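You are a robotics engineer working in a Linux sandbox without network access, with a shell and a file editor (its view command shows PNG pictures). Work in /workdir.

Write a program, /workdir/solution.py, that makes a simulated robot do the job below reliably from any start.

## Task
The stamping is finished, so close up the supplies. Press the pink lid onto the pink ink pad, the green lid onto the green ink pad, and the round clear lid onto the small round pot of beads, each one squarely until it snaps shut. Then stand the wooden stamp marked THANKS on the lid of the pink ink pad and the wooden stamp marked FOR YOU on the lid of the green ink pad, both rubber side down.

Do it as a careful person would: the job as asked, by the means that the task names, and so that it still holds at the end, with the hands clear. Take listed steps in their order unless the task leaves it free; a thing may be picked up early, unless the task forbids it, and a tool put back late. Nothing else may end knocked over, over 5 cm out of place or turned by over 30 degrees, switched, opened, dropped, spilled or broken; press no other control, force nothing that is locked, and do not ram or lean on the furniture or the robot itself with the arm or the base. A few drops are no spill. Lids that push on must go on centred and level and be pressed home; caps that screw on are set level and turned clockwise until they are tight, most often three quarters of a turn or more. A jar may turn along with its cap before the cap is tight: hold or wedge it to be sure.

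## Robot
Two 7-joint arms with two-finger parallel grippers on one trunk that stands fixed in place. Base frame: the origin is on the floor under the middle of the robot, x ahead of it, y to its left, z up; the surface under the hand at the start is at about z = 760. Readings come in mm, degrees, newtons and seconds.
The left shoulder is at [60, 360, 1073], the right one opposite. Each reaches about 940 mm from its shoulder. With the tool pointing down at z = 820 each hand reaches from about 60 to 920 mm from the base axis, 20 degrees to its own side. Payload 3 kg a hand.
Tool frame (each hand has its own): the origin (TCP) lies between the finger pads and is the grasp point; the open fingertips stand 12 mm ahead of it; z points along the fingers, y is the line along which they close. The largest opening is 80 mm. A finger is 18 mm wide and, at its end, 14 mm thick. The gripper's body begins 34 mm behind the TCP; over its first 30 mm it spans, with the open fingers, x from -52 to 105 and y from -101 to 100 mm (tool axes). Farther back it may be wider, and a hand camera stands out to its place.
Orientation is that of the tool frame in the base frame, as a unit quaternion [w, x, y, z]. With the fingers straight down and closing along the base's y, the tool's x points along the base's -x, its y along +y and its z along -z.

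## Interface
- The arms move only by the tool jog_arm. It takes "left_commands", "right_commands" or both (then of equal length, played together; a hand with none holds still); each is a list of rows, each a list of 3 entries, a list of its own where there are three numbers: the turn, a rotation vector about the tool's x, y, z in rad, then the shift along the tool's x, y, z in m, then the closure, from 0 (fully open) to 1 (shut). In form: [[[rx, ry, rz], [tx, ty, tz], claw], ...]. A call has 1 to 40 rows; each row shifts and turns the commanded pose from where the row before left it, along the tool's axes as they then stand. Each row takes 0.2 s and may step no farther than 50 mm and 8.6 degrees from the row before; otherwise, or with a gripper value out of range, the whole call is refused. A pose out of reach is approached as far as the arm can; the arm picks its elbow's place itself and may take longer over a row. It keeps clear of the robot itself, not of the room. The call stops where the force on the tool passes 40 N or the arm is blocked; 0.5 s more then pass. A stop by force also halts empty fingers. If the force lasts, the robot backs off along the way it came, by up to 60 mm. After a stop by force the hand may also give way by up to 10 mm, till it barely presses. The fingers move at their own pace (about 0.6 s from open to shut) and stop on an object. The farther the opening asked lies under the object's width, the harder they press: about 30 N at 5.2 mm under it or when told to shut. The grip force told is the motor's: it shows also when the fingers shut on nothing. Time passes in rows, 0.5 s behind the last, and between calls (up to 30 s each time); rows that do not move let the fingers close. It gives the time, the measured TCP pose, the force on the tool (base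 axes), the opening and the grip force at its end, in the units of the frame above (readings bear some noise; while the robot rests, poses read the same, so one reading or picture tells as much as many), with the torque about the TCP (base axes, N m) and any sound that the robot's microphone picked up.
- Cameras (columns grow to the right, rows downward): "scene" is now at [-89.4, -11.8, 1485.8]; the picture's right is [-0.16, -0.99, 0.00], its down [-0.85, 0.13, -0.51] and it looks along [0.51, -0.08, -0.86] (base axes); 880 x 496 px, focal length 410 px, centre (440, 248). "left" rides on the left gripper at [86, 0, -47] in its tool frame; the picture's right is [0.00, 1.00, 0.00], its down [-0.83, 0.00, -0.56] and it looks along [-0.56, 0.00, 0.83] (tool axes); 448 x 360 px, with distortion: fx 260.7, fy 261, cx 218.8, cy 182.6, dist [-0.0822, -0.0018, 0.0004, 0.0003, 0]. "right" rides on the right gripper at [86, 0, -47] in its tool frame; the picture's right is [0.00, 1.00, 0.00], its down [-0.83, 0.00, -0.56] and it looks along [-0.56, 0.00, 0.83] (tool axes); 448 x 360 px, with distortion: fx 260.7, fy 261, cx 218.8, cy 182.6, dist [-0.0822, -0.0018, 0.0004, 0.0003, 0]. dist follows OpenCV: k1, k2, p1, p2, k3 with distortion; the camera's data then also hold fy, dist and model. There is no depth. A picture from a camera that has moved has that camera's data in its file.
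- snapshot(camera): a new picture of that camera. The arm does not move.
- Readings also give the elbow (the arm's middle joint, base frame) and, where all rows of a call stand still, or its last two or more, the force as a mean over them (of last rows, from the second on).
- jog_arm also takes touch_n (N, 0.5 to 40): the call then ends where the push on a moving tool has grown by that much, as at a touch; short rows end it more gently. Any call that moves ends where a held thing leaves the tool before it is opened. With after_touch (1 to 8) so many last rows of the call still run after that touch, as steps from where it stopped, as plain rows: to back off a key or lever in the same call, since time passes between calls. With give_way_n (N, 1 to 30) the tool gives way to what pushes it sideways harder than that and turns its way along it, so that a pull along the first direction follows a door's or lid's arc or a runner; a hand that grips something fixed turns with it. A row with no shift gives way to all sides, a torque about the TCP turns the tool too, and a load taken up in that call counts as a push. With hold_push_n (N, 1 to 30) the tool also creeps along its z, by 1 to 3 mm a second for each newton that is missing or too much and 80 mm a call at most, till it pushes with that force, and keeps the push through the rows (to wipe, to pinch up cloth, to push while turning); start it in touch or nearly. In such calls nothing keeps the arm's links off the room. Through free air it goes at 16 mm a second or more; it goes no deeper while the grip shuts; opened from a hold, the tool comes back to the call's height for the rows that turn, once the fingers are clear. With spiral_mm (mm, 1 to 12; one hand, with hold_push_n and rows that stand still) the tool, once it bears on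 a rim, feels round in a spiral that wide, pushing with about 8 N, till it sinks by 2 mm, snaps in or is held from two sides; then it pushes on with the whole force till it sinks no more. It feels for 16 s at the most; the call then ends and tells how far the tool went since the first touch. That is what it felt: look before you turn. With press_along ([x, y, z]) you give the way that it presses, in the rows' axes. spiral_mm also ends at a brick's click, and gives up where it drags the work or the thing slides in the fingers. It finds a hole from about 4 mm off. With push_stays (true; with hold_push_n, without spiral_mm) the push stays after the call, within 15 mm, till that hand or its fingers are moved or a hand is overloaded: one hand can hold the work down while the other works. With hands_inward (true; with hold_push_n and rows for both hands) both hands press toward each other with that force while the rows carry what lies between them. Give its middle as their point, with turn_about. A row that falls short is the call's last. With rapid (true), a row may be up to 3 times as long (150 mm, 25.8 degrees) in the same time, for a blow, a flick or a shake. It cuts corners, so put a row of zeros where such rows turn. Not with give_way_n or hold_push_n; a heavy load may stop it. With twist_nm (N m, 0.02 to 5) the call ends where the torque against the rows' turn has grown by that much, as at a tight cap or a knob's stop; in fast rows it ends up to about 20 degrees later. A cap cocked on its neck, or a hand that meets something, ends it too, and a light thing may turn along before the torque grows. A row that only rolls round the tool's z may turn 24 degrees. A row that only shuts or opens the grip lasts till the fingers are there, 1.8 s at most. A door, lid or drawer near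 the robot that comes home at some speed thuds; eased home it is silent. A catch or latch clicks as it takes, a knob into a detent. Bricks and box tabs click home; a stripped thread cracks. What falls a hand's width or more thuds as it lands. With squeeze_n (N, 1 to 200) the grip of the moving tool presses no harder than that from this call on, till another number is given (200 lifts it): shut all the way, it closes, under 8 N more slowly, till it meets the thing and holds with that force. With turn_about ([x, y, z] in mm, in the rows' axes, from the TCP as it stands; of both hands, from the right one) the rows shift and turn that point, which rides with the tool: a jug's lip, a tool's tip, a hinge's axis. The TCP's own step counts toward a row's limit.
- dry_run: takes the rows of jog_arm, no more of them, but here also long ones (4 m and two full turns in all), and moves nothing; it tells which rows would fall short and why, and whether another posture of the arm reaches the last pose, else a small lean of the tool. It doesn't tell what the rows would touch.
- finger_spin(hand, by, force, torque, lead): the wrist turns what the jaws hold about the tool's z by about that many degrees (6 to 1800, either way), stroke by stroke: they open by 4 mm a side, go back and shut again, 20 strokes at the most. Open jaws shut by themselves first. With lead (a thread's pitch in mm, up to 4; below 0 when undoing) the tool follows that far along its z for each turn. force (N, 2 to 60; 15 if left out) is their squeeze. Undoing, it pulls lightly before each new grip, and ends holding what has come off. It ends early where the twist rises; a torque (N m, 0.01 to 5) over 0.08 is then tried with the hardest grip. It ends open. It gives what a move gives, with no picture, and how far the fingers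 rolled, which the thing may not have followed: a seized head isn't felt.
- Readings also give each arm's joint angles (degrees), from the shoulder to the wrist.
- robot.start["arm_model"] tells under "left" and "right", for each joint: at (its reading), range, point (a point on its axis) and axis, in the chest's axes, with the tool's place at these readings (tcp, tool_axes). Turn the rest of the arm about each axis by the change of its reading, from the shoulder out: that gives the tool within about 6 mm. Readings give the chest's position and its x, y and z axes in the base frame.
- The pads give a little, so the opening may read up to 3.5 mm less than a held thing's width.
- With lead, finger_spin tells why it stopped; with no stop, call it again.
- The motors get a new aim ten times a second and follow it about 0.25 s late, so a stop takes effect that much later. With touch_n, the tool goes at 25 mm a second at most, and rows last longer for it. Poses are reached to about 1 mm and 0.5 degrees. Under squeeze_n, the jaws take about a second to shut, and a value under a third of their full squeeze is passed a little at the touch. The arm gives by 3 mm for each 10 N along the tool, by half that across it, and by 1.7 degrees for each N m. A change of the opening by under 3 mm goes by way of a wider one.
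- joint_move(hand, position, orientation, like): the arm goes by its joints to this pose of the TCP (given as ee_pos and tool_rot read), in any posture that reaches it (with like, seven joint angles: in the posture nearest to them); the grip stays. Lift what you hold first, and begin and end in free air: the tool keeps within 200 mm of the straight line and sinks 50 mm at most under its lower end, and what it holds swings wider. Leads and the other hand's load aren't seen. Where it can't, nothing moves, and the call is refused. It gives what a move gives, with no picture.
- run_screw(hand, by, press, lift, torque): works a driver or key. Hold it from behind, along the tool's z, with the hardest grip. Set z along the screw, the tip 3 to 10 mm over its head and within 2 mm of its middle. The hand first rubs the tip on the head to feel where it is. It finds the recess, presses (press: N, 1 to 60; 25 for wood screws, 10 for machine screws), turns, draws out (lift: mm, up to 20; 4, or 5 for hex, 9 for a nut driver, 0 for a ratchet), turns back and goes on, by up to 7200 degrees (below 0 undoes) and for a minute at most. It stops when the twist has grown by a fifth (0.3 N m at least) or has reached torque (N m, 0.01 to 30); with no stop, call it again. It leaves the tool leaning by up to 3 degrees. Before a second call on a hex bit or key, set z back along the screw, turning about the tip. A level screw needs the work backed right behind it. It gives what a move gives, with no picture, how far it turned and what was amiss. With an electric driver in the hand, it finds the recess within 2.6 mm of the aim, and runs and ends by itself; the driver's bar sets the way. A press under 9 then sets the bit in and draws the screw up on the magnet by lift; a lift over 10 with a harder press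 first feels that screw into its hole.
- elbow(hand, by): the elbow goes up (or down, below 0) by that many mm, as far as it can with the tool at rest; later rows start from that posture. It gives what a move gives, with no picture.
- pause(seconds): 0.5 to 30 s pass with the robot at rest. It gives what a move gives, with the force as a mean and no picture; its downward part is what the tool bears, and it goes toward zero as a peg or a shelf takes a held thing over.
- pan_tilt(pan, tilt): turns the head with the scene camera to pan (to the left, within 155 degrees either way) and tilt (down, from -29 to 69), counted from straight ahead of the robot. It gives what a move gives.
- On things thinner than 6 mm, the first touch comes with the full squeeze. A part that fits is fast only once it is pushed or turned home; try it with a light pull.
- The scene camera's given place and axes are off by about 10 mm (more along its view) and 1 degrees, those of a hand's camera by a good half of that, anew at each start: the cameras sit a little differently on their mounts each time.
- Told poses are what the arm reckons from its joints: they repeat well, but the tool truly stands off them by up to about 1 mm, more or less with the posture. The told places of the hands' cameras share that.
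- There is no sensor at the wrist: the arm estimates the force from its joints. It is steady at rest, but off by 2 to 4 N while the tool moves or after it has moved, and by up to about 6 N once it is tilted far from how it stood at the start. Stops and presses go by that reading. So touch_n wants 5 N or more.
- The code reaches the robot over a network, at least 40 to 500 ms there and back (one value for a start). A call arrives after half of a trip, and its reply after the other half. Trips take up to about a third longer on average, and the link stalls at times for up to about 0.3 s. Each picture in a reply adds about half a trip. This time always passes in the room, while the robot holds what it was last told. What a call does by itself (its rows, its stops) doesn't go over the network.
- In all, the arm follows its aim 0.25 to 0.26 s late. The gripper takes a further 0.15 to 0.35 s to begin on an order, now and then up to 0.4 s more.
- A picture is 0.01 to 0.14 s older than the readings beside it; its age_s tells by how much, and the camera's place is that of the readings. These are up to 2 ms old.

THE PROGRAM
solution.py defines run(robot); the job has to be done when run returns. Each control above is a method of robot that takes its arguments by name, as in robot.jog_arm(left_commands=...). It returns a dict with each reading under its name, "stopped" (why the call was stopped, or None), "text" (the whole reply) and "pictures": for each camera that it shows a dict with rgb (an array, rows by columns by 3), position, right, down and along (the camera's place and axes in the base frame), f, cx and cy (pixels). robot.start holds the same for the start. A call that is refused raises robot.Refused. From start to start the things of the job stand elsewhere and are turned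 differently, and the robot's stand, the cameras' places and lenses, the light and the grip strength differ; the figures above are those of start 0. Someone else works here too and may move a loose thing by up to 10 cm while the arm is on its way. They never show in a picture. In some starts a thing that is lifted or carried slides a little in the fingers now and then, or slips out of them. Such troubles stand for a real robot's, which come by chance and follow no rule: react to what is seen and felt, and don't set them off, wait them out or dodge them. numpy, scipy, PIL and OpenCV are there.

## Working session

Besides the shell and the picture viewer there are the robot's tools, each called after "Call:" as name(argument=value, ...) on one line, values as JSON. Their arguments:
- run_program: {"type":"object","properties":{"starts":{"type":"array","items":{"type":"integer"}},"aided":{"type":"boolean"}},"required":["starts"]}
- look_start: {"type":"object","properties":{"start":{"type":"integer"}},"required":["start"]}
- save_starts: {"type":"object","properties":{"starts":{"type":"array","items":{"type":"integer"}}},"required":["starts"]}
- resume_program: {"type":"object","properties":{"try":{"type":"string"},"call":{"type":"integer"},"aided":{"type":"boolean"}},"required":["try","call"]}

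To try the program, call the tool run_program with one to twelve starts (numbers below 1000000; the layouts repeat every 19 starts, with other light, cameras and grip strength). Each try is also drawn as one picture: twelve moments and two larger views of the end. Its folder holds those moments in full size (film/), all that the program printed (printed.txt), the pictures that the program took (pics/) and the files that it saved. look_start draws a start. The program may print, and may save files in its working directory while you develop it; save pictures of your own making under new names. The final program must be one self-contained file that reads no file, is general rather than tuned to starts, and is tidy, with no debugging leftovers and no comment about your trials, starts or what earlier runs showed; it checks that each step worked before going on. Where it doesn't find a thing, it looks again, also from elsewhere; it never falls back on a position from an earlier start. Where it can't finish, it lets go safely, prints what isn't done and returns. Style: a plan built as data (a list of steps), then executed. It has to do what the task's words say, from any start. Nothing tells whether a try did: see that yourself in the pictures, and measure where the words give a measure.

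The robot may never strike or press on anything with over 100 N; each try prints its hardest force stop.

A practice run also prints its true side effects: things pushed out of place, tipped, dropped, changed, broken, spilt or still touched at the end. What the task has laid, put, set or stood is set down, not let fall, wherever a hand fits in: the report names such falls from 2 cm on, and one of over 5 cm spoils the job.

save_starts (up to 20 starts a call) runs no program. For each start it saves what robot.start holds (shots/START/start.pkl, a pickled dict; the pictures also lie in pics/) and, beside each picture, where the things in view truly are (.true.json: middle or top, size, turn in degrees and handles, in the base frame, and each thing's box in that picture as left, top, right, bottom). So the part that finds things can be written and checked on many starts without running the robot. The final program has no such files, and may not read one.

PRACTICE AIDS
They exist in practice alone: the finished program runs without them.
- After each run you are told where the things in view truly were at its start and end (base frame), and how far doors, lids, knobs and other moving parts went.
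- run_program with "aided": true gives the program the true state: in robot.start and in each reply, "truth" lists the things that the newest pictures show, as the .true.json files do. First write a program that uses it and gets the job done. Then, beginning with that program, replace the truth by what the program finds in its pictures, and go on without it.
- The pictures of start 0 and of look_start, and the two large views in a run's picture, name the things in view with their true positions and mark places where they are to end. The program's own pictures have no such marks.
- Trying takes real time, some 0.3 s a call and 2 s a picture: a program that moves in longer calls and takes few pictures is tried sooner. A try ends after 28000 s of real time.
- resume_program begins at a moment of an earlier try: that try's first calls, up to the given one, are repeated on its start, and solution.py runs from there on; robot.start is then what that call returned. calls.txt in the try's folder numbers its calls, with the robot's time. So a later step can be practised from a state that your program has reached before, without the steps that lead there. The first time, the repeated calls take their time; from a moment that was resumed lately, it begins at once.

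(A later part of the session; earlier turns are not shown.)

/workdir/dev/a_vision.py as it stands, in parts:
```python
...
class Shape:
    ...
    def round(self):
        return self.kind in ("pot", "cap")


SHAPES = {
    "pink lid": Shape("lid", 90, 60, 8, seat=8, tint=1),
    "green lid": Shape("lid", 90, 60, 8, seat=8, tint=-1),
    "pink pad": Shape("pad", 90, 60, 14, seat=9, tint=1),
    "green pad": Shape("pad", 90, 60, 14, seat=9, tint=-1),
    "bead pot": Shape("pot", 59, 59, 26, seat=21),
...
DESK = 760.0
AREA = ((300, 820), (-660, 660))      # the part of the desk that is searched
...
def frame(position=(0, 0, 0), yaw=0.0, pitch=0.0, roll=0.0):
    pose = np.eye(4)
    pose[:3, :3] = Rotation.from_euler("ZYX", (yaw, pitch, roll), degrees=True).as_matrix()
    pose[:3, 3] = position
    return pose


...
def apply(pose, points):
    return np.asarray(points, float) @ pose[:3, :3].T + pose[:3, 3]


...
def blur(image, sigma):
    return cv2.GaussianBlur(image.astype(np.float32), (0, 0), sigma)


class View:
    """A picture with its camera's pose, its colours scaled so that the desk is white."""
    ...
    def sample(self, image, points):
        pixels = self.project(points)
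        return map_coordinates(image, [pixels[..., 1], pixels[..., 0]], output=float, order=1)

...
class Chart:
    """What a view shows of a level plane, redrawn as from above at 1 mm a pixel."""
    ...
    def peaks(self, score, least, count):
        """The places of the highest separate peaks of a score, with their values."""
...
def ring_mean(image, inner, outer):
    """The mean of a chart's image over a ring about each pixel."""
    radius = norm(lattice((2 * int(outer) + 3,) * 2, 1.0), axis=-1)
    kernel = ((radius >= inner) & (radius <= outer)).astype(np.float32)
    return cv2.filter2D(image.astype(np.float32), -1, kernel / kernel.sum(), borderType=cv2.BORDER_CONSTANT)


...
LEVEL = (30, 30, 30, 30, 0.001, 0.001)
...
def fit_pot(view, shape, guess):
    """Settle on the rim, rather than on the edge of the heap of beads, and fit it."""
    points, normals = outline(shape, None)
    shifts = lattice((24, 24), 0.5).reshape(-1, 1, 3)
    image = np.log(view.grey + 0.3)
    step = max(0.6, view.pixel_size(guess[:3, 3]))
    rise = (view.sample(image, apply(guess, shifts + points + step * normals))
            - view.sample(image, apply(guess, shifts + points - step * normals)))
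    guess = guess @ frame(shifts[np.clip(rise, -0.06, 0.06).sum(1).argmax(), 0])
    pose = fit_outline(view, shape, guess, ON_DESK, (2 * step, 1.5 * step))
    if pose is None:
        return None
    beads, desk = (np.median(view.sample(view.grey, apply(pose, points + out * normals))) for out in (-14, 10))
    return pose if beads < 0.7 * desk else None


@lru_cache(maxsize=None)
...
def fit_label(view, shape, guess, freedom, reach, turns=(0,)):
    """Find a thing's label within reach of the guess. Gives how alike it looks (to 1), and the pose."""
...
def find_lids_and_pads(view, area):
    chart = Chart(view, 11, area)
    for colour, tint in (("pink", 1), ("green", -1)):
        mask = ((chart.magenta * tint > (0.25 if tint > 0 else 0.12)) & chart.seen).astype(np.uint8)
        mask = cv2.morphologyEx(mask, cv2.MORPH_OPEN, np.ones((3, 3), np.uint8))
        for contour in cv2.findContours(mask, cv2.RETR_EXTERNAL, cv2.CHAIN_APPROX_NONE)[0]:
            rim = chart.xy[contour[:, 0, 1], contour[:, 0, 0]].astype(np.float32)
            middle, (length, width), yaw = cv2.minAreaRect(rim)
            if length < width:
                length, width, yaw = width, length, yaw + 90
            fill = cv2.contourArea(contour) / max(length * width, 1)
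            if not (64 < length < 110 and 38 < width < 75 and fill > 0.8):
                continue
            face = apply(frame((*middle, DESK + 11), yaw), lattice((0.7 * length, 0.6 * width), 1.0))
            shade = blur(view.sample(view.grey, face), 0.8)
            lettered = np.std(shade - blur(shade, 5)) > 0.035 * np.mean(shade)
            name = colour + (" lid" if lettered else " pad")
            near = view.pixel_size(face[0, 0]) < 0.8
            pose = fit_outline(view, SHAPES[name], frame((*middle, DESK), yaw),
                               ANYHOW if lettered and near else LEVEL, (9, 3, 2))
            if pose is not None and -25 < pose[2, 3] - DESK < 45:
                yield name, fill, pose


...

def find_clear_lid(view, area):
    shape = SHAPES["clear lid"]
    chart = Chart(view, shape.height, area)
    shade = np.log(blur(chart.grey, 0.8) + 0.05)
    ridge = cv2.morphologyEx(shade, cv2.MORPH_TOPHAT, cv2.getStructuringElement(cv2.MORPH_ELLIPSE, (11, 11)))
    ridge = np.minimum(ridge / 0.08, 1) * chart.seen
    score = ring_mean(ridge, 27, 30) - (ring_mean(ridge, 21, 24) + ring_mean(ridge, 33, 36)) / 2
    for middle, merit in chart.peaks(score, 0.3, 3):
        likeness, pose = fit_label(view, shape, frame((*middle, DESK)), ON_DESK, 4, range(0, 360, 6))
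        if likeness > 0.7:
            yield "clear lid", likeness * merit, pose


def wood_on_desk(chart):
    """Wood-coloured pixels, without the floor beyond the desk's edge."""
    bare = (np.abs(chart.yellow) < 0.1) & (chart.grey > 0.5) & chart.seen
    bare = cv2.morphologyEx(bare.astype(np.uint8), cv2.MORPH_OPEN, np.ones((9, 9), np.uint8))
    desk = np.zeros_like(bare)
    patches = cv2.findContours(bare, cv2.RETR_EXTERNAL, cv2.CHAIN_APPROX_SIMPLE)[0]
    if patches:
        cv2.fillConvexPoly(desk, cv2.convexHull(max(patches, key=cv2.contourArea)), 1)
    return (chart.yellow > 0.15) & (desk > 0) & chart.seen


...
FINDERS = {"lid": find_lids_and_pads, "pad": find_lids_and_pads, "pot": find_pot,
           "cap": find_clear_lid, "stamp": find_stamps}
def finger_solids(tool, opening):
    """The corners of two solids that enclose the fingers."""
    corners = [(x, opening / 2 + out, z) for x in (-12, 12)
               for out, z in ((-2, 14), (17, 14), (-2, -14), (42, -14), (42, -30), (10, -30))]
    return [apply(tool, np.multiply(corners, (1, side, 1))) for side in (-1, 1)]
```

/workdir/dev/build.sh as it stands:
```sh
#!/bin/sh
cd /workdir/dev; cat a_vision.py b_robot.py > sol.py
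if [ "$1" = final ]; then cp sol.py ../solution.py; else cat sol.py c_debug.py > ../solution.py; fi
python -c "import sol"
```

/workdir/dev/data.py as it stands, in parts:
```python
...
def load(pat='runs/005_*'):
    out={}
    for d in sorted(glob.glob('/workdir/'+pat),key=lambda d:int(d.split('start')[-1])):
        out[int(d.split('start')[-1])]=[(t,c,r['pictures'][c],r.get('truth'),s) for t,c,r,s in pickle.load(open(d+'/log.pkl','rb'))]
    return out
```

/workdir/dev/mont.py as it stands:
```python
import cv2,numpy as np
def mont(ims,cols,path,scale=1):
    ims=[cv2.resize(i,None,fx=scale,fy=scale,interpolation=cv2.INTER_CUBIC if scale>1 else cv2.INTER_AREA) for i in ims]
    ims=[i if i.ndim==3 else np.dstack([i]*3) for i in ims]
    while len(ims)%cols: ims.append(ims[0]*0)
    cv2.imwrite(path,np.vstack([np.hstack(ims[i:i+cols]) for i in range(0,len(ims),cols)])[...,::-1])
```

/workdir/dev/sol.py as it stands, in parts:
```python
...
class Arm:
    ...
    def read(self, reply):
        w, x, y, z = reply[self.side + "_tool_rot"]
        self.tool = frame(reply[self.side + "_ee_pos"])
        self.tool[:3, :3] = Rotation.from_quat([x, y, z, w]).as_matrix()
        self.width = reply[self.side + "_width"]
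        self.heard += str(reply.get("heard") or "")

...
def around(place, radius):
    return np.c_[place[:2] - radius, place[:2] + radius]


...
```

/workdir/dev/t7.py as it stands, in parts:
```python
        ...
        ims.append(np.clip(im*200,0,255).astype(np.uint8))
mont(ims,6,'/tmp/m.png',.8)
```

Call:
run_program(starts=[0,10], aided=true)

```text
start 0: the program ran to its end; ended at 3625 s after 1577 calls; force stops 0; side effects: none; picture: runs/006_start0/film.png
truly, at the start (base frame, mm): ink pad middle [621.0, -133.0, 767.0], turned 100.0 degrees; ink pad middle [557.0, -291.0, 767.0], turned -139.0 degrees; bead pot middle [577.0, 336.0, 773.0], turned -51.0 degrees; rubber stamp middle [421.0, -357.0, 773.0], turned -92.0 degrees; ink pad lid middle [480.0, 100.0, 764.0], turned -90.0 degrees; rubber stamp middle [434.0, -245.0, 773.0], turned 161.0 degrees; ink pad lid middle [480.0, -60.0, 764.0], turned -90.0 degrees; bone folder middle [779.0, 193.0, 768.0], turned -148.0 degrees; ball stylus middle [809.0, 168.0, 770.0], turned -164.0 degrees; powdered tag middle [705.0, -325.0, 761.0], turned -85.0 degrees; tape runner middle [885.0, 122.0, 773.0], turned 6.0 degrees; grid pad middle [820.0, 302.0, 762.0], turned -90.0 degrees; heat tile middle [750.0, -460.0, 763.0], turned -90.0 degrees; bead pot lid middle [477.0, 250.0, 763.0], turned -90.0 degrees; paper piercer middle [832.0, 334.0, 770.0], turned -64.0 degrees; finished gift middle [896.0, 258.0, 782.0], turned -132.0 degrees
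truly, at the end (base frame, mm): ink pad middle [622.0, -133.0, 767.0], turned 100.0 degrees; ink pad middle [558.0, -291.0, 767.0], turned -138.0 degrees; bead pot middle [577.0, 335.0, 773.0], turned -51.0 degrees; rubber stamp middle [623.0, -134.0, 790.0], turned -79.0 degrees; ink pad lid middle [622.0, -133.0, 773.0], turned -80.0 degrees; rubber stamp middle [559.0, -291.0, 790.0], turned -139.0 degrees; ink pad lid middle [558.0, -291.0, 773.0], turned -139.0 degrees; bead pot lid middle [577.0, 333.0, 784.0], turned 0.0 degrees; flowered gift box lid middle [739.0, 388.0, 784.0], turned to -0.0 degrees (shut 0.0, open 135.0); heat tile middle [750.0, -460.0, 763.0], turned -90.0 degrees; flowered gift box middle [741.0, 388.0, 774.0], turned -79.0 degrees; chipboard tag middle [715.0, 700.0, 761.0], turned -82.0 degrees; powdered tag middle [705.0, -325.0, 761.0], turned -85.0 degrees; peach ribbon spool middle [802.0, 437.0, 771.0], turned -90.0 degrees; chipboard tag middle [790.0, 710.0, 761.0], turned -96.0 degrees
truly, parts that move: flowered gift box lid turns from 0 (shut) to 135 (open) degrees: -0 at the start, -0 to -0 on the way, -0 at the end; top small drawer cabinet drawer slides from 0 (shut) to 315 (open) mm: 0 at the start, 0 to 0 on the way, 0 at the end; second small drawer cabinet drawer slides from 0 (shut) to 315 (open) mm: 0 at the start, 0 to 0 on the way, 0 at the end; heat tool switch slides from 0 (shut) to 8 (open) mm: -0 at the start, -0 to -0 on the way, -0 at the end
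558 -290 7.8 t0; FORamp 559 -291 20.1 t0; FORamp 559 -291 20.1 t0; beapot 593 -134 0.0 t0
THANKS stamp: the right arm does not reach [ 719. -295. 1049.]
 v522 #1491 H155 THAamp 623 -135 18.2 t0
 v523 #1493 H155 THAamp 623 -135 18.1 t0
 v524 #1495 H153 THAamp 623 -134 18.2 t0; beapot 611 -150 -0.0 t0
 v525 #1498 H369 grelid 558 -293 5.1 t0; pinlid 622 -134 8.7 t0; THAamp 623 -135 17.0 t0; FORamp 559 -292 16.0 t0
 v526 #1501 H155 THAamp 623 -134 18.0 t0
 v527 #1503 H152 THAamp 623 -134 18.2 t0; beapot 613 -151 -0.0 t0
 v528 #1508 H368 clelid 576 348 0.0 t0
 v529 #1510 H366 clelid 576 331 0.0 t0
 v530 #1515 H368 grelid 558 -292 6.7 t0; pinlid 622 -134 8.3 t0; THAamp 623 -135 18.7 t0; FORamp 559 -293 16.0 t0; FORamp 560 -292 17.3 t0
 v531 #1518 H155 THAamp 623 -135 18.2 t0
 v532 #1520 H151 THAamp 623 -134 18.3 t0; beapot 612 -149 0.0 t0
 v533 #1523 H368 grelid 557 -290 7.5 t0; FORamp 559 -293 21.2 t0; FORamp 559 -293 21.2 t0
 v534 #1526 H368 grelid 558 -291 7.3 t0; FORamp 558 -291 19.9 t0; FORamp 558 -291 19.9 t0; beapot 592 -135 0.0 t0
THANKS stamp: the right arm does not reach [ 719. -295. 1049.]
 v535 #1532 H155 THAamp 623 -135 18.4 t0
 v536 #1534 H155 THAamp 623 -135 18.3 t0
 v537 #1536 H152 THAamp 623 -134 18.3 t0; beapot 613 -151 -0.0 t0
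 v538 #1539 H369 grelid 558 -293 6.2 t0; pinlid 622 -134 8.9 t0; THAamp 623 -135 17.5 t0; FORamp 559 -292 16.9 t0; FORamp 560 -290 21.9 t0
 v539 #1542 H156 THAamp 623 -135 18.3 t0
 v540 #1544 H152 THAamp 623 -135 18.3 t0; beapot 613 -152 -0.0 t0
 v541 #1549 H368 THAamp 623 -144 0.0 t0; clelid 576 348 0.0 t0
 v542 #1551 H365 clelid 576 330 0.0 t0
 v543 #1556 H368 grelid 558 -293 4.8 t0; pinlid 622 -134 8.3 t0; THAamp 623 -135 19.2 t0; FORamp 560 -292 16.1 t0; FORamp 560 -292 17.5 t0
 v544 #1559 H156 THAamp 623 -135 18.4 t0
 v545 #1561 H152 THAamp 623 -135 18.3 t0; beapot 613 -151 0.0 t0
 v546 #1564 H369 grelid 557 -290 7.2 t0; FORamp 559 -293 21.6 t0; FORamp 559 -293 21.6 t0
 v547 #1567 H368 grelid 558 -291 8.0 t0; FORamp 559 -292 19.4 t0; FORamp 559 -292 19.4 t0; beapot 592 -126 -0.0 t0
THANKS stamp: the right arm does not reach [ 719. -295. 1049.]
STEP THANKS stamp False t=3608
 v548 #1573 H154 grelid 558 -291 8.9 t0; FORamp 559 -291 17.6 t0
 v549 #1575 H154 grelid 558 -291 9.5 t1; FORamp 559 -291 18.0 t0
STEP FOR YOU stamp True t=3617
Not done: the pink lid is not on the pink pad.
Not done: the clear lid is not on the bead pot.
Not done: the THANKS stamp is not on the pink lid.

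start 10: the program ran to its end; ended at 2523 s after 1156 calls; force stops 1, the hardest at 40 N; side effects: none; picture: runs/006_start10/film.png
truly, at the start (base frame, mm): ink pad middle [578.0, 74.0, 767.0], turned 150.0 degrees; ink pad middle [615.0, -296.0, 767.0], turned -96.0 degrees; bead pot middle [614.0, 360.0, 773.0], turned 109.0 degrees; rubber stamp middle [415.0, -238.0, 773.0], turned -90.0 degrees; ink pad lid middle [480.0, 50.0, 764.0], turned -90.0 degrees; rubber stamp middle [424.0, -464.0, 773.0], turned -44.0 degrees; ink pad lid middle [480.0, -110.0, 764.0], turned -90.0 degrees; bead pot lid middle [477.0, 200.0, 763.0], turned -90.0 degrees; bone folder middle [779.0, 143.0, 768.0], turned -148.0 degrees; flowered gift box lid middle [739.0, 338.0, 784.0], turned to -0.0 degrees (shut 0.0, open 135.0); powdered tag middle [705.0, -375.0, 761.0], turned -85.0 degrees; ball stylus middle [809.0, 118.0, 770.0], turned -164.0 degrees; flowered gift box middle [741.0, 338.0, 774.0], turned -79.0 degrees; grid pad middle [820.0, 252.0, 762.0], turned -90.0 degrees; paper piercer middle [832.0, 284.0, 770.0], turned -64.0 degrees; peach paper sheet middle [745.0, -150.0, 760.0], its own corners [[667.0, -48.0, 761.0], [675.0, -258.0, 760.0], [823.0, -253.0, 760.0], [815.0, -43.0, 760.0]], 100% lying open
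truly, at the end (base frame, mm): ink pad middle [577.0, 74.0, 767.0], turned 150.0 degrees; ink pad middle [619.0, -297.0, 767.0], turned -97.0 degrees; bead pot middle [614.0, 358.0, 773.0], turned 108.0 degrees; rubber stamp middle [415.0, -238.0, 773.0], turned -90.0 degrees; ink pad lid middle [577.0, 74.0, 773.0], turned -30.0 degrees; rubber stamp middle [621.0, -297.0, 790.0], turned -97.0 degrees; ink pad lid middle [619.0, -297.0, 773.0], turned -97.0 degrees; bead pot lid middle [614.0, 355.0, 784.0], turned 0.0 degrees; powdered tag middle [705.0, -375.0, 761.0], turned -85.0 degrees; glue stick middle [890.0, -280.0, 808.0], turned -90.0 degrees; peach paper sheet middle [745.0, -150.0, 760.0], its own corners [[667.0, -48.0, 761.0], [675.0, -258.0, 760.0], [823.0, -253.0, 760.0], [815.0, -43.0, 760.0]], 100% lying open; heat tile middle [750.0, -510.0, 763.0], turned -90.0 degrees; chipboard tag middle [715.0, 650.0, 761.0], turned -82.0 degrees; flowered gift box lid middle [739.0, 338.0, 784.0], turned to -0.0 degrees (shut 0.0, open 135.0); flowered gift box middle [741.0, 338.0, 774.0], turned -79.0 degrees; ribbon middle [800.0, 387.0, 771.0], its own corners [[770.0, 402.0, 776.0], [770.0, 402.0, 767.0], [781.0, 357.0, 767.0], [780.0, 357.0, 776.0]], 13% lying open
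truly, parts that move: flowered gift box lid turns from 0 (shut) to 135 (open) degrees: -0 at the start, -0 to -0 on the way, -0 at the end; top small drawer cabinet drawer slides from 0 (shut) to 315 (open) mm: 0 at the start, 0 to 0 on the way, 0 at the end; second small drawer cabinet drawer slides from 0 (shut) to 315 (open) mm: 0 at the start, 0 to 0 on the way, 0 at the end
ar lid: the left arm does not reach [ 717.  290. 1046.]
 v370 #1050 H153 
 v371 #1052 H153 
 v372 #1055 H369 pinlid 577 73 9.6 t0; clelid 614 358 0.0 t0
 v373 #1058 H153 
 v374 #1060 H152 
 v375 #1063 H369 pinlid 577 74 9.9 t0; clelid 616 372 0.0 t0
 v376 #1066 H153 
 v377 #1068 H153 
 v378 #1071 H369 clelid 616 354 0.0 t0
 v379 #1074 H153 
 v380 #1076 H152 
 v381 #1081 H370 pinlid 578 74 8.1 t0; grelid 619 -298 7.9 t0; THAamp 415 -238 1.8 t0; THAamp 414 -239 0.2 t0; FORamp 621 -299 15.8 t0
 v382 #1083 H367 grelid 620 -296 8.0 t0; THAamp 415 -238 -0.7 t0; THAamp 415 -238 -0.7 t0; FORamp 621 -298 18.8 t0
 v383 #1085 H366 THAamp 415 -238 0.8 t0; FORamp 621 -298 18.6 t0; FORamp 621 -298 18.7 t0
 v384 #1087 H369 grelid 619 -296 7.1 t0; FORamp 620 -297 12.7 t0; FORamp 620 -297 12.6 t0
clear lid: the right arm does not reach [ 480. -520. 1000.]
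clear lid: the right arm does not reach [ 480. -520. 1000.]
clear lid: the right arm does not reach [ 480. -520. 1000.]
clear lid: the right arm does not reach [ 480. -520. 1000.]
clear lid: the right arm does not reach [ 480. -520. 1000.]
clear lid: the right arm does not reach [ 480. -520. 1000.]
STEP clear lid False t=2484
THANKS stamp: the right arm does not reach [ 411. -216.  865.]
THANKS stamp: the right arm does not reach [ 411. -216.  865.]
THANKS stamp: the right arm does not reach [ 411. -216.  865.]
THANKS stamp: the right arm does not reach [ 411. -216.  865.]
THANKS stamp: the right arm does not reach [ 411. -216.  865.]
THANKS stamp: the right arm does not reach [ 411. -216.  865.]
THANKS stamp: the right arm does not reach [ 411. -216.  865.]
THANKS stamp: the right arm does not reach [ 411. -216.  865.]
STEP THANKS stamp False t=2503
FOR YOU stamp: the right arm does not reach [ 621. -275.  865.]
FOR YOU stamp: the right arm does not reach [ 621. -275.  865.]
FOR YOU stamp: the right arm does not reach [ 621. -275.  865.]
FOR YOU stamp: the right arm does not reach [ 621. -275.  865.]
FOR YOU stamp: the right arm does not reach [ 621. -275.  865.]
FOR YOU stamp: the right arm does not reach [ 621. -275.  865.]
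FOR YOU stamp: the right arm does not reach [ 621. -275.  865.]
FOR YOU stamp: the right arm does not reach [ 621. -275.  865.]
STEP FOR YOU stamp False t=2521
Not done: the green lid is not on the green pad.
Not done: the clear lid is not on the bead pot.
Not done: the THANKS stamp is not on the pink lid.
Not done: the FOR YOU stamp is not on the green lid.
```

```bash
cd /workdir; head -95 runs/006_start0/printed.txt | cut -c1-190; grep -n "^   #\|ROUTE\|CAL\|home\|confirm\|inhand\|picked" runs/006_start10/printed.txt | cut -c1-170| head -70
```

```text
 v0 #3 H370 grelid 477 -62 -4.0 t0; pinlid 478 99 -4.4 t0; pinpad 618 -133 1.9 t0; beapot 578 333 -0.0 t0; clelid 482 248 0.0 t0
 v1 #5 H155 pinlid 481 100 -2.9 t0
CAL 5 [-2.1  4.6 -1.8 -0.2  0.5  0.7] err 0.15
 v7 #20 H155 grelid 486 -64 4.4 t0
CAL 5 [ 4.2  2.1  6.8 -0.1 -0.2 -0. ] err 0.15
 v13 #34 H370 grepad 557 -289 -6.8 t0; pinpad 621 -132 -1.9 t0
 v14 #36 H371 pinlid 479 100 -1.8 t0; grelid 479 -60 -4.7 t0; grepad 557 -294 -6.1 t0; THAamp 422 -357 2.3 t0; pinpad 621 -134 -0.2 t0; FORamp 435 -246 1.1 t0
 v15 #39 H370 beapot 577 335 0.0 t0; clelid 480 250 0.0 t0
 v16 #41 H371 pinlid 480 100 0.6 t0; grelid 478 -62 -4.0 t0; pinpad 620 -133 -1.2 t0; beapot 577 337 -0.0 t0; clelid 480 250 0.0 t0
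 v17 #43 H156 pinlid 480 100 0.4 t1
 v18 #46 H155 pinpad 621 -133 0.3 t0
ROUTE pink lid ('right', 0, 0, 60, 7.0, 100) t=105
 v19 confirm pink lid [479.8  99.9 760. ] y90.0 t0.0 TRUE [480.0, 100.0, 764.0] -90.0
   home [479.8  99.9 803.3] yaw 90 err [0.3 0.2 0.4]
   #55 r [480.1, 99.9, 777.0] F [0.5, 0.1, -1.0] w 74.0 8  
   #56 r [480.1, 99.9, 772.1] F [0.5, -0.1, 0.6] w 74.0 7 touch 
 v20 inhand [ 0.2  0.2 12.7] y-0.0 t0.1
 picked [479.9  99.9 773.1] 59.5 held [-0.   0.  13.1] seen [ 0.2  0.2 12.7]
 v21 inhand [ 0.1  0.1 12.8] y-0.0 t0.1
 v21 confirm pink pad [ 620.8 -133.3  760. ] y100.4 t0.0 TRUE [621.0, -133.0, 767.0] 100.0
   home [ 621.  -133.3  792.1] yaw 100 err [ 0.1  0.2 -0.1]
   #67 r [622.2, -132.8, 782.3] F [0.5, 0.8, 0.9] w 59.5 22 touch snap
 v22 #71 H155 pinlid 622 -134 9.7 t0
STEP pink lid True t=144
 v23 #73 H155 grelid 480 -60 0.1 t0
 v24 #75 H155 grepad 557 -291 -0.0 t0
ROUTE green lid ('right', 0, 0, 60, 7.0, 41) t=153
 v25 confirm green lid [479.8 -60.4 760. ] y90.0 t0.0 TRUE [480.0, -60.0, 764.0] -90.0
   home [479.8 -60.4 803.3] yaw 90 err [-0.  -0.3 -0.3]
   #84 r [479.7, -60.2, 776.3] F [0.0, 0.0, -1.5] w 74.5 8  
   #85 r [480.4, -59.8, 772.2] F [-0.1, -0.4, -0.6] w 74.5 7 touch 
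 v26 inhand [ 0.5  0.1 12.7] y0.1 t0.2
 picked [480.6 -59.5 773.2] 59.5 held [ 0.9  0.  13.2] seen [ 0.5  0.1 12.7]
 v27 inhand [ 0.4  0.1 12.8] y0.1 t0.3
 v27 confirm green pad [ 556.9 -291.1  760. ] y41.5 t0.0 TRUE [557.0, -291.0, 767.0] -139.0
   home [ 557.6 -290.6  792.2] yaw 41 err [0.3 0.3 0.3]
   #96 r [558.8, -290.7, 782.2] F [-0.7, -0.2, 1.5] w 59.5 22 touch snap
 v28 #100 H154 grelid 557 -291 9.2 t0
STEP green lid True t=194
 v29 #103 H156 clelid 480 250 0.0 t0
 v30 #105 H155 beapot 577 336 0.0 t0; clelid 481 251 0.0 t0
ROUTE clear lid ('left', -50, 0, 63, 7.0, -50) t=205
 v31 confirm clear lid [480.4 250.  760. ] y-90.1 t0.0 TRUE [477.0, 250.0, 763.0] -90.0
   home [480.4 250.  803.3] yaw -140 err [-0.5 -0.2  0.4]
   #114 l [480.0, 250.4, 776.4] F [0.7, -0.4, -0.4] w 77.0 8  
   #115 l [480.1, 249.4, 772.3] F [0.5, -1.6, 0.3] w 77.0 7 touch 
 v32 inhand [-0.2  0.7 14. ] y1.5 t1.7
 picked [480.  249.4 773.3] 61.2 held [ 0.7  0.  13.3] seen [-0.2  0.7 14. ]
 v33 inhand [-0.3  0.7 14. ] y1.5 t1.9
 v33 confirm bead pot [577.  335.5 760. ] y0.0 t0.0 TRUE [577.0, 336.0, 773.0] -51.0
   home [576.9 334.5 804.3] yaw -50 err [-0.5 -0.  -0.3]
   #126 l [577.6, 335.0, 794.0] F [1.6, 0.7, 4.7] w 61.5 22 touch snap
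 v34 #130 H154 
 v35 #132 H155 
 v36 #134 H370 clelid 576 336 0.0 t0
 v37 #136 H155 
 v38 #138 H154 
 v39 #140 H369 pinlid 620 -135 8.5 t0; clelid 576 348 0.0 t0
 v40 #142 H154 
 v41 #144 H155 
 v42 #146 H369 clelid 575 330 0.0 t0
 v43 #148 H154 
 v44 #150 H154 
 v45 #153 H369 grelid 558 -292 6.2 t0; pinlid 622 -134 8.7 t0; THAamp 423 -355 3.1 t0; FORamp 435 -245 0.8 t0
 v46 #155 H368 grelid 557 -290 7.8 t0; pinlid 622 -133 8.4 t0
 v47 #157 H369 grelid 558 -291 8.6 t0; FORamp 435 -245 1.7 t0; THAamp 420 -358 -2.5 t0
clear lid: the right arm does not reach [ 719. -295. 1049.]
 v48 #163 H155 
 v49 #165 H154 
 v50 #167 H369 clelid 576 337 0.0 t0
 v51 #169 H154 
 v52 #171 H154 
 v53 #173 H370 pinlid 621 -134 8.3 t0; clelid 576 348 0.0 t0
 v54 #175 H154 
 v55 #177 H153 
 v56 #179 H369 clelid 575 331 0.0 t0
 v57 #181 H154 
 v58 #183 H154 
 v59 #186 H370 grelid 558 -293 6.1 t0; pinlid 622 -134 9.0 t0; THAamp 423 -356 3.3 t0; FORamp 434 -246 -0.1 t0
 v60 #188 H370 grelid 557 -291 8.1 t0; THAamp 420 -357 -1.4 t0; pinlid 621 -133 8.0 t0
 v61 #190 H370 grelid 558 -291 8.6 t0; FORamp 434 -245 0.2 t0; THAamp 421 -357 1.5 t0
clear lid: the right arm does not reach [ 719. -295. 1049.]
 v62 #196 H154 
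 v63 #198 H153 
 v64 #200 H369 clelid 577 336 0.0 t0
 v65 #202 H154 
 v66 #204 H153 
 v67 #206 H370 pinlid 620 -134 9.1 t0; clelid 575 348 0.0 t0
 v68 #208 H154 
 v69 #210 H154 
 v70 #212 H368 clelid 575 330 0.0 t0
 v71 #214 H154 
 v72 #216 H153 
 v73 #220 H370 grelid 558 -292 6.0 t0; pinlid 622 -133 8.6 t0; THAamp 424 -354 4.3 t0; FORamp 435 -245 1.3 t0
 v74 #222 H370 grelid 557 -290 6.8 t0; THAamp 421 -358 1.0 t0; pinlid 621 -132 8.2 t0
3:CAL 5 [-0.1  3.1  2.9 -0.1  0.2 -0.2] err 0.16
5:CAL 5 [-2.7  3.4 -0.3  0.3  0.2 -0.9] err 0.23
12:ROUTE pink lid ('left', 180, 0, 60, 4.9, -30) t=95
13: v19 confirm pink lid [479.7  49.1 760. ] y89.8 t0.0 TRUE [480.0, 50.0, 764.0] -90.0
14:   home [479.7  49.1 803.3] yaw -90 err [-0.4 -0.4  0.8]
15:   #54 l [479.4, 48.6, 777.0] F [-0.4, 0.0, -0.1] w 69.9 8  
16:   #55 l [480.1, 48.0, 772.4] F [1.3, -0.4, 4.3] w 69.9 7  
17: v20 inhand [ 0.9 -0.  12.3] y-0.1 t0.2
18: picked [479.5  48.3 772.5] 59.1 held [ 0.9  0.  12.5] seen [ 0.9 -0.  12.3]
19: v21 inhand [ 0.9 -0.  12.3] y-0.2 t0.2
20: v21 confirm pink pad [577.5  73.2 760. ] y149.7 t0.0 TRUE [578.0, 74.0, 767.0] 150.0
21:   home [578.2  72.8 791.5] yaw -30 err [-0.3  0.3  1.2]
22:   #65 l [579.2, 72.2, 781.5] F [1.0, -0.5, -0.3] w 59.1 22 touch snap
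27:ROUTE green lid ('right', 0, 0, 60, 7.0, 83) t=145
28: v25 confirm green lid [ 479.6 -109.8  760. ] y90.0 t0.0 TRUE [480.0, -110.0, 764.0] -90.0
29:   home [ 479.6 -109.8  803.3] yaw 90 err [ 0.1 -0.1  0.5]
30:   #84 r [479.7, -109.3, 776.4] F [-0.4, 0.2, -0.2] w 74.1 8  
31:   #85 r [480.2, -109.6, 771.4] F [-0.2, -0.6, 3.4] w 73.8 7  
32: v26 inhand [ 0.6 -0.2 11.3] y0.2 t0.1
33: picked [ 480.2 -109.1  771.6] 59.1 held [ 0.7  0.  11.6] seen [ 0.6 -0.2 11.3]
34: v27 inhand [ 0.3 -0.2 11.5] y0.3 t0.1
35: v27 confirm green pad [ 614.6 -295.9  760. ] y83.6 t0.0 TRUE [615.0, -296.0, 767.0] -96.0
36:   home [ 614.5 -295.2  790.6] yaw 83 err [-0.  -0.6 -0.9]
37:   #95 r [615.7, -295.3, 780.5] F [-1.2, -0.6, 0.3] w 59.1 22 touch snap
42:ROUTE clear lid ('left', -50, 0, 63, 7.0, -50) t=193
43: v31 confirm clear lid [480.9 199.2 760. ] y-90.1 t0.0 TRUE [477.0, 200.0, 763.0] -90.0
44:   home [480.9 199.2 803.3] yaw -140 err [ 1.  -0.6  1.2]
45:   #113 l [480.9, 198.4, 777.0] F [0.1, 0.2, -0.5] w 77.1 8  
46:   #114 l [481.8, 198.0, 772.2] F [-1.4, -0.2, 4.7] w 77.1 7  
47:   #115 l [481.6, 198.4, 772.3] F [1.0, 0.0, -0.5] w 64.5 None the force on the tool passed its limit at 40 N (the readings 
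48: v32 inhand [ 0.1 -0.2 13.2] y1.5 t1.6
49: picked [481.6 198.4 772.3] 64.5 held [-0.1  0.  12.3] seen [ 0.1 -0.2 13.2]
53:ROUTE clear lid ('left', -50, 0, 63, 7.0, -110) t=219
54: v35 confirm clear lid [482.  198.1 760. ] y-89.8 t0.0 TRUE [478.0, 199.0, 763.0] -90.0
55:   home [482.  198.1 803.3] yaw -140 err [0.6 0.  2.7]
56:   #132 l [482.0, 197.8, 779.6] F [-0.4, -0.3, 1.0] w 76.5 8  
57:   #133 l [482.6, 197.8, 772.3] F [-0.1, 0.5, -1.0] w 76.5 7  
58: v36 inhand [-1.   0.9 13.1] y1.6 t1.6
59: picked [482.5 197.8 772.3] 61.5 held [-0.3  0.  12.3] seen [-1.   0.9 13.1]
60:   #136 l [482.7, 198.2, 815.9] F [-0.3, -0.2, -0.7] w 0.0 None the held thing left the tool; the commanded pose is now the  
64:ROUTE clear lid ('left', -50, 0, 63, 7.0, -50) t=248
65: v39 confirm clear lid [478.9 196.4 760. ] y-92.4 t0.0 TRUE [475.0, 197.0, 763.0] -92.0
66:   home [478.9 196.4 803.3] yaw -142 err [-0.4  0.4 -0.5]
67:   #152 l [479.0, 196.7, 775.4] F [0.6, -1.1, 0.0] w 77.1 8  
68:   #153 l [479.2, 196.5, 772.5] F [-0.1, -0.1, 0.9] w 77.1 7 touch 
69: v40 inhand [-0.9  1.  14.2] y1.6 t1.8
70: picked [479.1 196.3 773.4] 61.5 held [-0.1  0.  13.4] seen [-0.9  1.  14.2]
71: v41 inhand [-0.9  0.9 14.2] y1.7 t1.8
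72: v41 confirm bead pot [614.4 358.8 760. ] y0.1 t0.0 TRUE [614.0, 360.0, 773.0] 109.0
73:   home [613.6 358.3 804.4] yaw -50 err [0.  0.2 0.4]
74:   #164 l [614.6, 358.5, 794.2] F [1.0, -0.1, 3.1] w 61.5 22 touch snap
146:ROUTE THANKS stamp ('left', 0, 0, 28, 7.0, -30) t=613
151:ROUTE THANKS stamp ('left', 0, 0, 28, 7.0, -30) t=635
156:ROUTE THANKS stamp ('left', 0, 0, 28, 7.0, -30) t=657
161:ROUTE THANKS stamp ('left', 0, 0, 28, 7.0, -30) t=678
166:ROUTE THANKS stamp ('left', 0, 0, 28, 7.0, -30) t=700
171:ROUTE THANKS stamp ('left', 0, 0, 28, 7.0, -30) t=725
176:ROUTE THANKS stamp ('left', 0, 0, 28, 7.0, -30) t=749
184:ROUTE FOR YOU stamp ('right', 0, 0, 28, 7.0, 83) t=787
189:ROUTE FOR YOU stamp ('right', 180, 0, 28, 7.0, 83) t=808
190: v134 confirm FOR YOU stamp [ 440.6 -391.   760. ] y-42.0 t0.0 TRUE [441.0, -392.0, 773.0] -42.0
191:   home [ 440.6 -391.   808. ] yaw 138 err [-0.8  0.1 -1.4]
192:   #429 r [440.3, -391.5, 779.4] F [-2.3, -0.9, -0.4] w 42.3 8  
193:   #430 r [440.4, -391.3, 776.2] F [-1.8, -0.5, -0.5] w 42.3 7  
194: picked [ 440.4 -391.3  776.2] 27.6 held [-0.1  0.  16.2] seen None
195: v135 confirm green lid [ 618.4 -296.   769. ] y83.2 t0.0 TRUE [619.0, -297.0, 773.0] -97.0
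196:   #436 r [620.3, -296.9, 800.7] F [-1.3, 0.3, -2.5] w 27.6 7  
197:   #437 r [620.4, -296.9, 793.5] F [-1.6, 0.4, -1.0] w 27.6 6 touch 
```

```bash
cd /workdir; sed -n '143,152p;184,189p' runs/006_start10/printed.txt | cut -c1-170; cd dev; cat > vv.py <<'E'
import sys,pickle,glob
from mont import *
def views(run): return pickle.load(open(glob.glob('/workdir/runs/'+run)[0]+'/views.pkl','rb'))
if __name__=='__main__':
    ims=[]
    for a in sys.argv[1:]:
        if '_' in a: V=views(a)
        else:
            im=V[int(a)]['pic']['rgb'].copy(); cv2.putText(im,a,(5,20),0,.6,(255,255,0),2); ims.append(im)
    mont(ims,min(4,len(ims)),'/tmp/m.png')
E
python vv.py 006_start0 0 21 33 34 35 36 523 524 006_start10 135 370 371 378; grep -h "held thing left" ../runs/006_start10/calls.txt | head -2
```

```text
 v104 #316 H153 THAamp 414 -238 0.8 t0
 v105 #319 H154 pinlid 578 74 10.1 t0
 v106 #321 H154 pinlid 578 74 10.0 t0
ROUTE THANKS stamp ('left', 0, 0, 28, 7.0, -30) t=613
THANKS stamp: the left arm does not reach [ 414. -290.  850.]
 v107 #327 H153 THAamp 415 -238 0.9 t0
 v108 #330 H155 pinlid 578 74 9.9 t0
 v109 #332 H155 pinlid 578 74 9.9 t0
ROUTE THANKS stamp ('left', 0, 0, 28, 7.0, -30) t=635
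THANKS stamp: the left arm does not reach [ 414. -290.  850.]
ROUTE FOR YOU stamp ('right', 0, 0, 28, 7.0, 83) t=787
FOR YOU stamp: the FOR YOU stamp is no longer where it was
 v131 #416 H154 FORamp 441 -391 0.7 t0
 v132 #418 H154 grelid 618 -296 9.2 t0
 v133 #420 H154 grelid 618 -296 9.1 t0
ROUTE FOR YOU stamp ('right', 180, 0, 28, 7.0, 83) t=808
```

View /tmp/m.png

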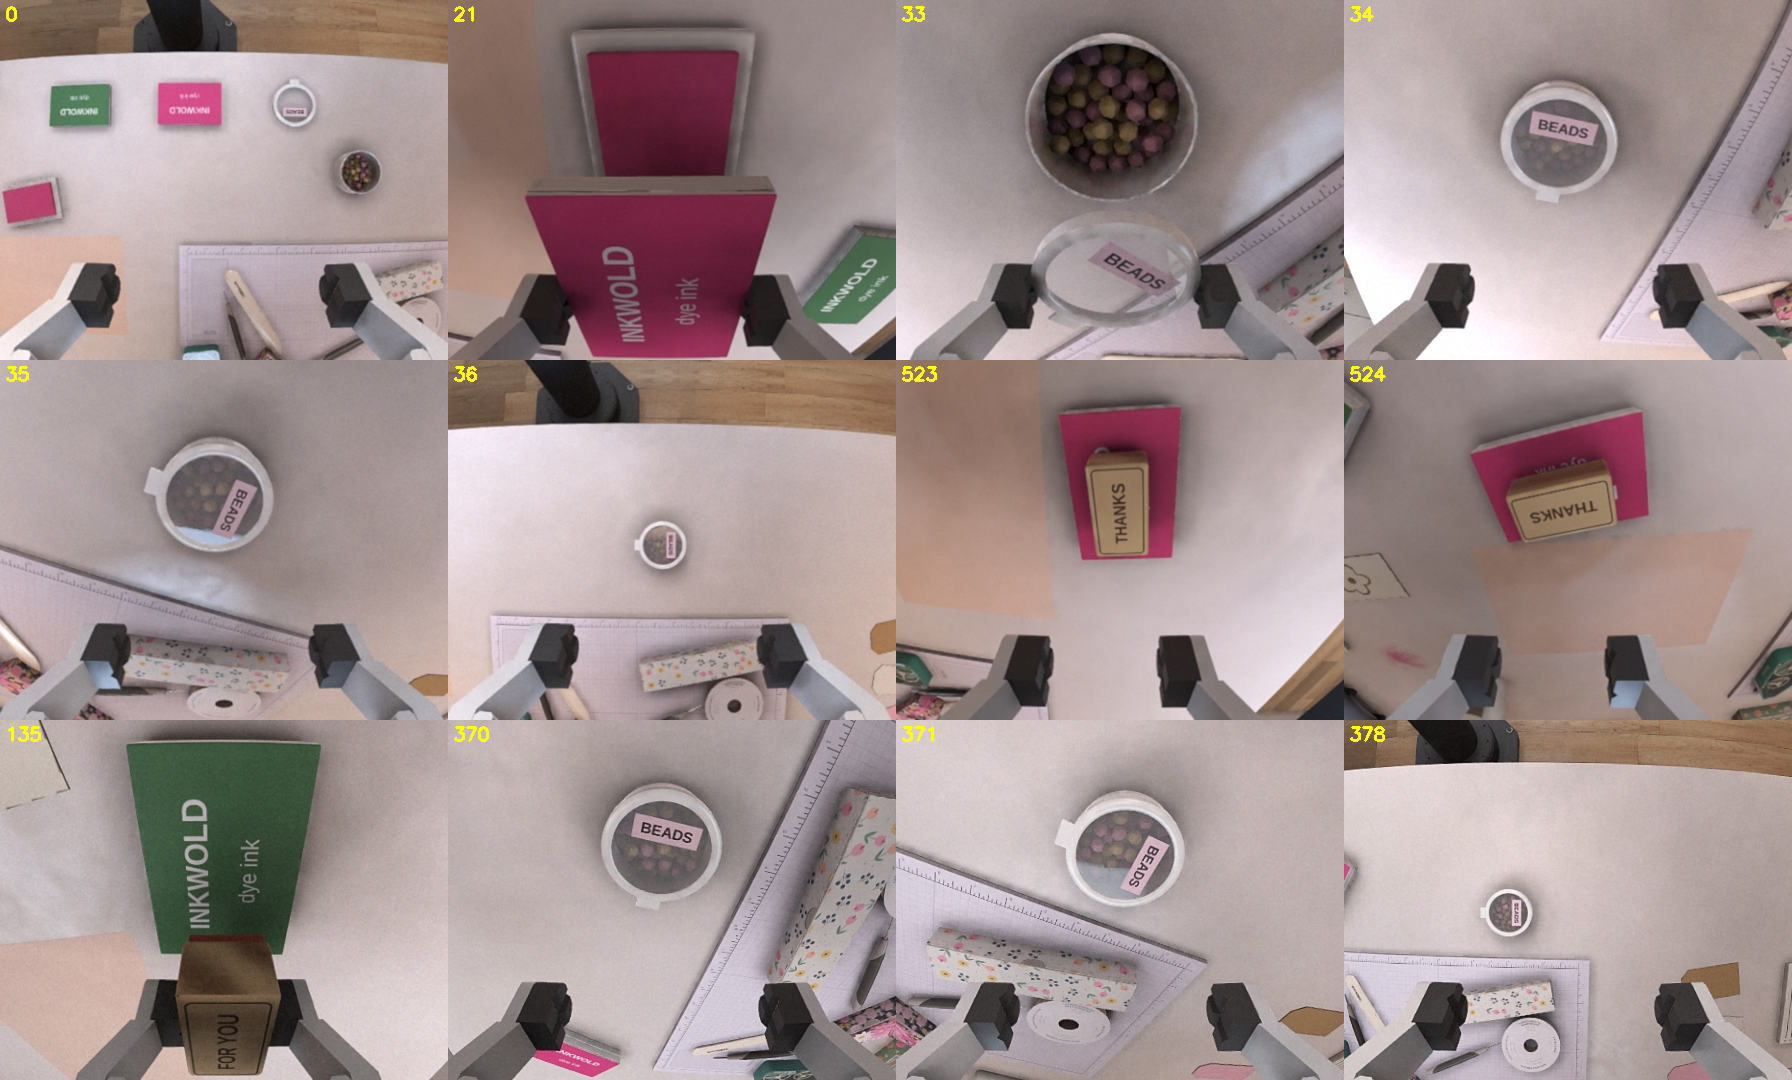

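```bash
cd /workdir; sed -n '320,326p' runs/006_start10/calls.txt | cut -c1-300; cd dev; python - <<'E'
s=open('a_vision.py').read()
old=s[s.index("def find_clear_lid("):s.index("def wood_on_desk")]
new='''def find_clear_lid(view, area):
    shape = SHAPES["clear lid"]
    for raised in (0, 10, SHAPES["bead pot"].seat):
        chart = Chart(view, shape.height + raised, area)
        shade = np.log(blur(chart.grey, 0.8) + 0.05)
        ridge = cv2.morphologyEx(shade, cv2.MORPH_TOPHAT, cv2.getStructuringElement(cv2.MORPH_ELLIPSE, (11, 11)))
        ridge = np.minimum(ridge / 0.08, 1) * chart.seen
        ring = ring_mean(ridge, 27, 30) - (ring_mean(ridge, 21, 24) + ring_mean(ridge, 33, 36)) / 2
        window = ring_mean(shade, 27, 30) - ring_mean(shade, 21, 24)
        for middle, _ in chart.peaks(ring + np.clip(window, 0, 0.4), 0.3, 5):
            likeness, pose = fit_label(view, shape, frame((*middle, DESK + raised)), LEVEL, 5, range(0, 360, 6))
            if likeness > 0.75:
                yield "clear lid", likeness, pose


'''
s=s.replace(old,new)
s=s.replace("fill = cv2.contourArea(contour) /","fill = cv2.contourArea(cv2.convexHull(contour)) /")
s=s.replace('''    beads, desk = (np.median(view.sample(view.grey, apply(pose, points + out * normals))) for out in (-14, 10))
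    return pose if beads < 0.7 * desk else None''','''    beads, desk = (np.median(view.sample(view.grey, apply(pose, points + out * normals))) for out in (-14, 10))
    colour = view.sample(np.hypot(view.magenta, view.yellow) / (view.grey + 0.05), apply(pose, points + normals))
    print(np.percentile(colour,(50,80,90)).round(2),round(beads/desk,2),end=' ')
    return pose if beads < 0.7 * desk else None''')
open('a_vision.py','w').write(s)
E
./build.sh; cat > t8.py <<'E'
from sol import *
from vv import views
import sys,time
np.set_printoptions(precision=2,suppress=True,linewidth=200)
def mk(v): return View(v['pic'],v['pose'],finger_solids(v['tool'],v['width']))
if __name__=='__main__':
  for a in sys.argv[1:]:
    if '_' in a: V=views(a); continue
    v=V[int(a)]; view=mk(v); t0=time.time()
    area=AREA if view.pose[2,3]>1050 else around(apply(v['tool'],(26,0,0)),140)
    print(a,end=' ')
    print('|','; '.join('%s %.2f %.0f %.0f %.1f'%(n[:3]+n[-3:],m,*(p[:3,3]-(0,0,760))) for f in dict.fromkeys(FINDERS.values()) for n,m,p in f(view,area)),'%.1fs'%(time.time()-t0))
E
python t8.py 006_start0 0 13 14 15 16 29 30 34 35 36 523 524 527 534 541 547 006_start10 0 13 14 15 16 370 371 378 381
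```

```text
320 612.8 s jog_arm
321 612.9 s snapshot
322 614.9 s jog_arm
323 615.7 s jog_arm
324 616.5 s jog_arm
325 621.2 s jog_arm
326 624.6 s jog_arm
0 [0.02 0.03 0.03] 0.43 | pinpad 0.99 618 -133 1.9; pinlid 0.99 478 99 -4.4; grelid 1.00 477 -62 -4.0; beapot 0.94 578 333 -0.0; clelid 0.93 483 246 4.9; clelid 0.94 483 246 4.5; clelid 0.94 483 246 4.1 4.4s
13 | pinpad 0.98 621 -132 -1.9; grepad 0.98 557 -289 -6.8 4.8s
14 | pinpad 0.99 621 -134 -0.2; pinlid 0.99 479 100 -1.8; grepad 0.98 557 -294 -6.1; grelid 0.99 479 -60 -4.7; clelid 0.83 354 135 46.5; clelid 0.80 351 137 44.2; FORamp 0.94 435 -246 1.1; THAamp 0.96 422 -357 2.3 4.7s
15 [0.02 0.03 0.03] 0.42 | beapot 0.97 577 335 0.0; clelid 0.94 483 255 10.9; clelid 0.94 483 255 10.3; clelid 0.95 483 255 9.7; clelid 0.76 320 132 14.6 3.1s
16 [0.02 0.03 0.04] 0.42 | pinpad 0.98 620 -133 -1.2; pinlid 0.99 480 100 0.6; grelid 0.99 478 -62 -4.0; beapot 0.95 577 337 -0.0; clelid 0.93 484 246 12.8; clelid 0.93 484 246 12.1; clelid 0.94 484 246 11.4 5.1s
29 | clelid 0.94 480 251 1.5; clelid 0.94 480 251 1.5 0.9s
30 [0.02 0.02 0.03] 0.28 | beapot 0.95 577 336 0.0; clelid 0.95 481 251 0.1; clelid 0.94 481 251 -0.1 1.5s
34 | clelid 0.93 576 337 22.1; clelid 0.94 576 337 22.1 0.9s
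35 | clelid 0.92 576 335 22.4; clelid 0.93 576 335 22.4 0.9s
36 | clelid 0.95 576 335 31.2; clelid 0.95 577 335 30.2; clelid 0.95 577 335 29.4; clelid 0.77 346 480 48.5 2.7s
523 | pinlid 0.99 622 -133 9.6; THAamp 0.91 623 -135 18.1 2.8s
524 [0.2  0.68 0.73] 0.59 | pinlid 0.99 622 -133 9.5; beapot 0.58 612 -149 -0.0; THAamp 0.91 623 -134 18.2 2.9s
527 [0.19 0.29 0.72] 0.6 | pinlid 0.99 622 -133 9.5; beapot 0.58 613 -151 -0.0; THAamp 0.91 623 -134 18.2 2.3s
534 [0.2  0.61 0.71] 0.68 | grelid 0.99 558 -291 7.3; beapot 0.62 592 -135 0.0; clelid 0.81 234 -143 -217.2; FORamp 0.94 558 -291 19.9; FORamp 0.94 558 -291 19.9 5.3s
541 | pinlid 0.96 621 -135 7.6; clelid 0.95 577 331 28.8; clelid 0.95 577 331 28.1; clelid 0.75 306 132 -156.5; clelid 0.95 577 332 27.6; clelid 0.75 307 132 -154.6; THAamp 0.72 623 -144 0.0 4.3s
547 [0.16 0.25 0.68] 0.68 | grelid 0.99 558 -291 8.0; beapot 0.62 592 -126 -0.0; clelid 0.77 269 -157 -142.6; clelid 0.75 356 -214 -74.7; clelid 0.80 187 -148 -266.5; FORamp 0.94 559 -292 19.4; FORamp 0.94 559 -292 19.4 5.2s
0 [0.02 0.03 0.04] 0.41 | pinlid 1.00 475 48 3.8; pinpad 0.99 574 72 4.7; grelid 0.99 475 -112 4.2; beapot 0.95 611 359 -0.0; clelid 0.88 481 195 19.7; clelid 0.89 481 195 18.5; clelid 0.89 481 195 17.6 5.7s
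13 | grepad 0.99 616 -294 -4.5; grelid 0.98 481 -108 -2.5; FORamp 0.92 424 -464 0.6; THAamp 0.95 414 -236 -1.8 5.3s
14 | pinlid 0.99 480 49 -0.0; pinpad 0.98 578 74 -0.2; grepad 0.98 615 -297 -1.4; grelid 1.00 480 -110 -1.7; THAamp 0.93 415 -238 -0.1 5.7s
15 [0.02 0.02 0.03] 0.44 | beapot 0.93 614 359 0.0; clelid 0.87 486 211 18.6; clelid 0.87 485 211 18.5; clelid 0.88 485 211 18.2 3.5s
16 [0.02 0.03 0.03] 0.41 | pinlid 1.00 480 49 0.8; pinpad 0.99 578 73 0.8; grelid 0.99 480 -110 1.0; beapot 0.94 615 359 -0.0; clelid 0.92 484 197 10.6; clelid 0.92 484 197 10.6; clelid 0.92 484 197 10.3 5.6s
370 | clelid 0.87 614 359 22.9; clelid 0.88 614 359 22.9 1.0s
371 | clelid 0.87 613 358 22.9; clelid 0.88 613 358 22.9 0.9s
378 | clelid 0.88 613 361 36.1; clelid 0.89 613 361 34.4; clelid 0.89 613 361 34.7 2.8s
381 | pinlid 0.99 578 74 8.1; grelid 0.99 619 -298 7.9; FORamp 0.85 621 -299 15.8; THAamp 0.92 415 -238 1.8; THAamp 0.87 414 -239 0.2 5.4s
```

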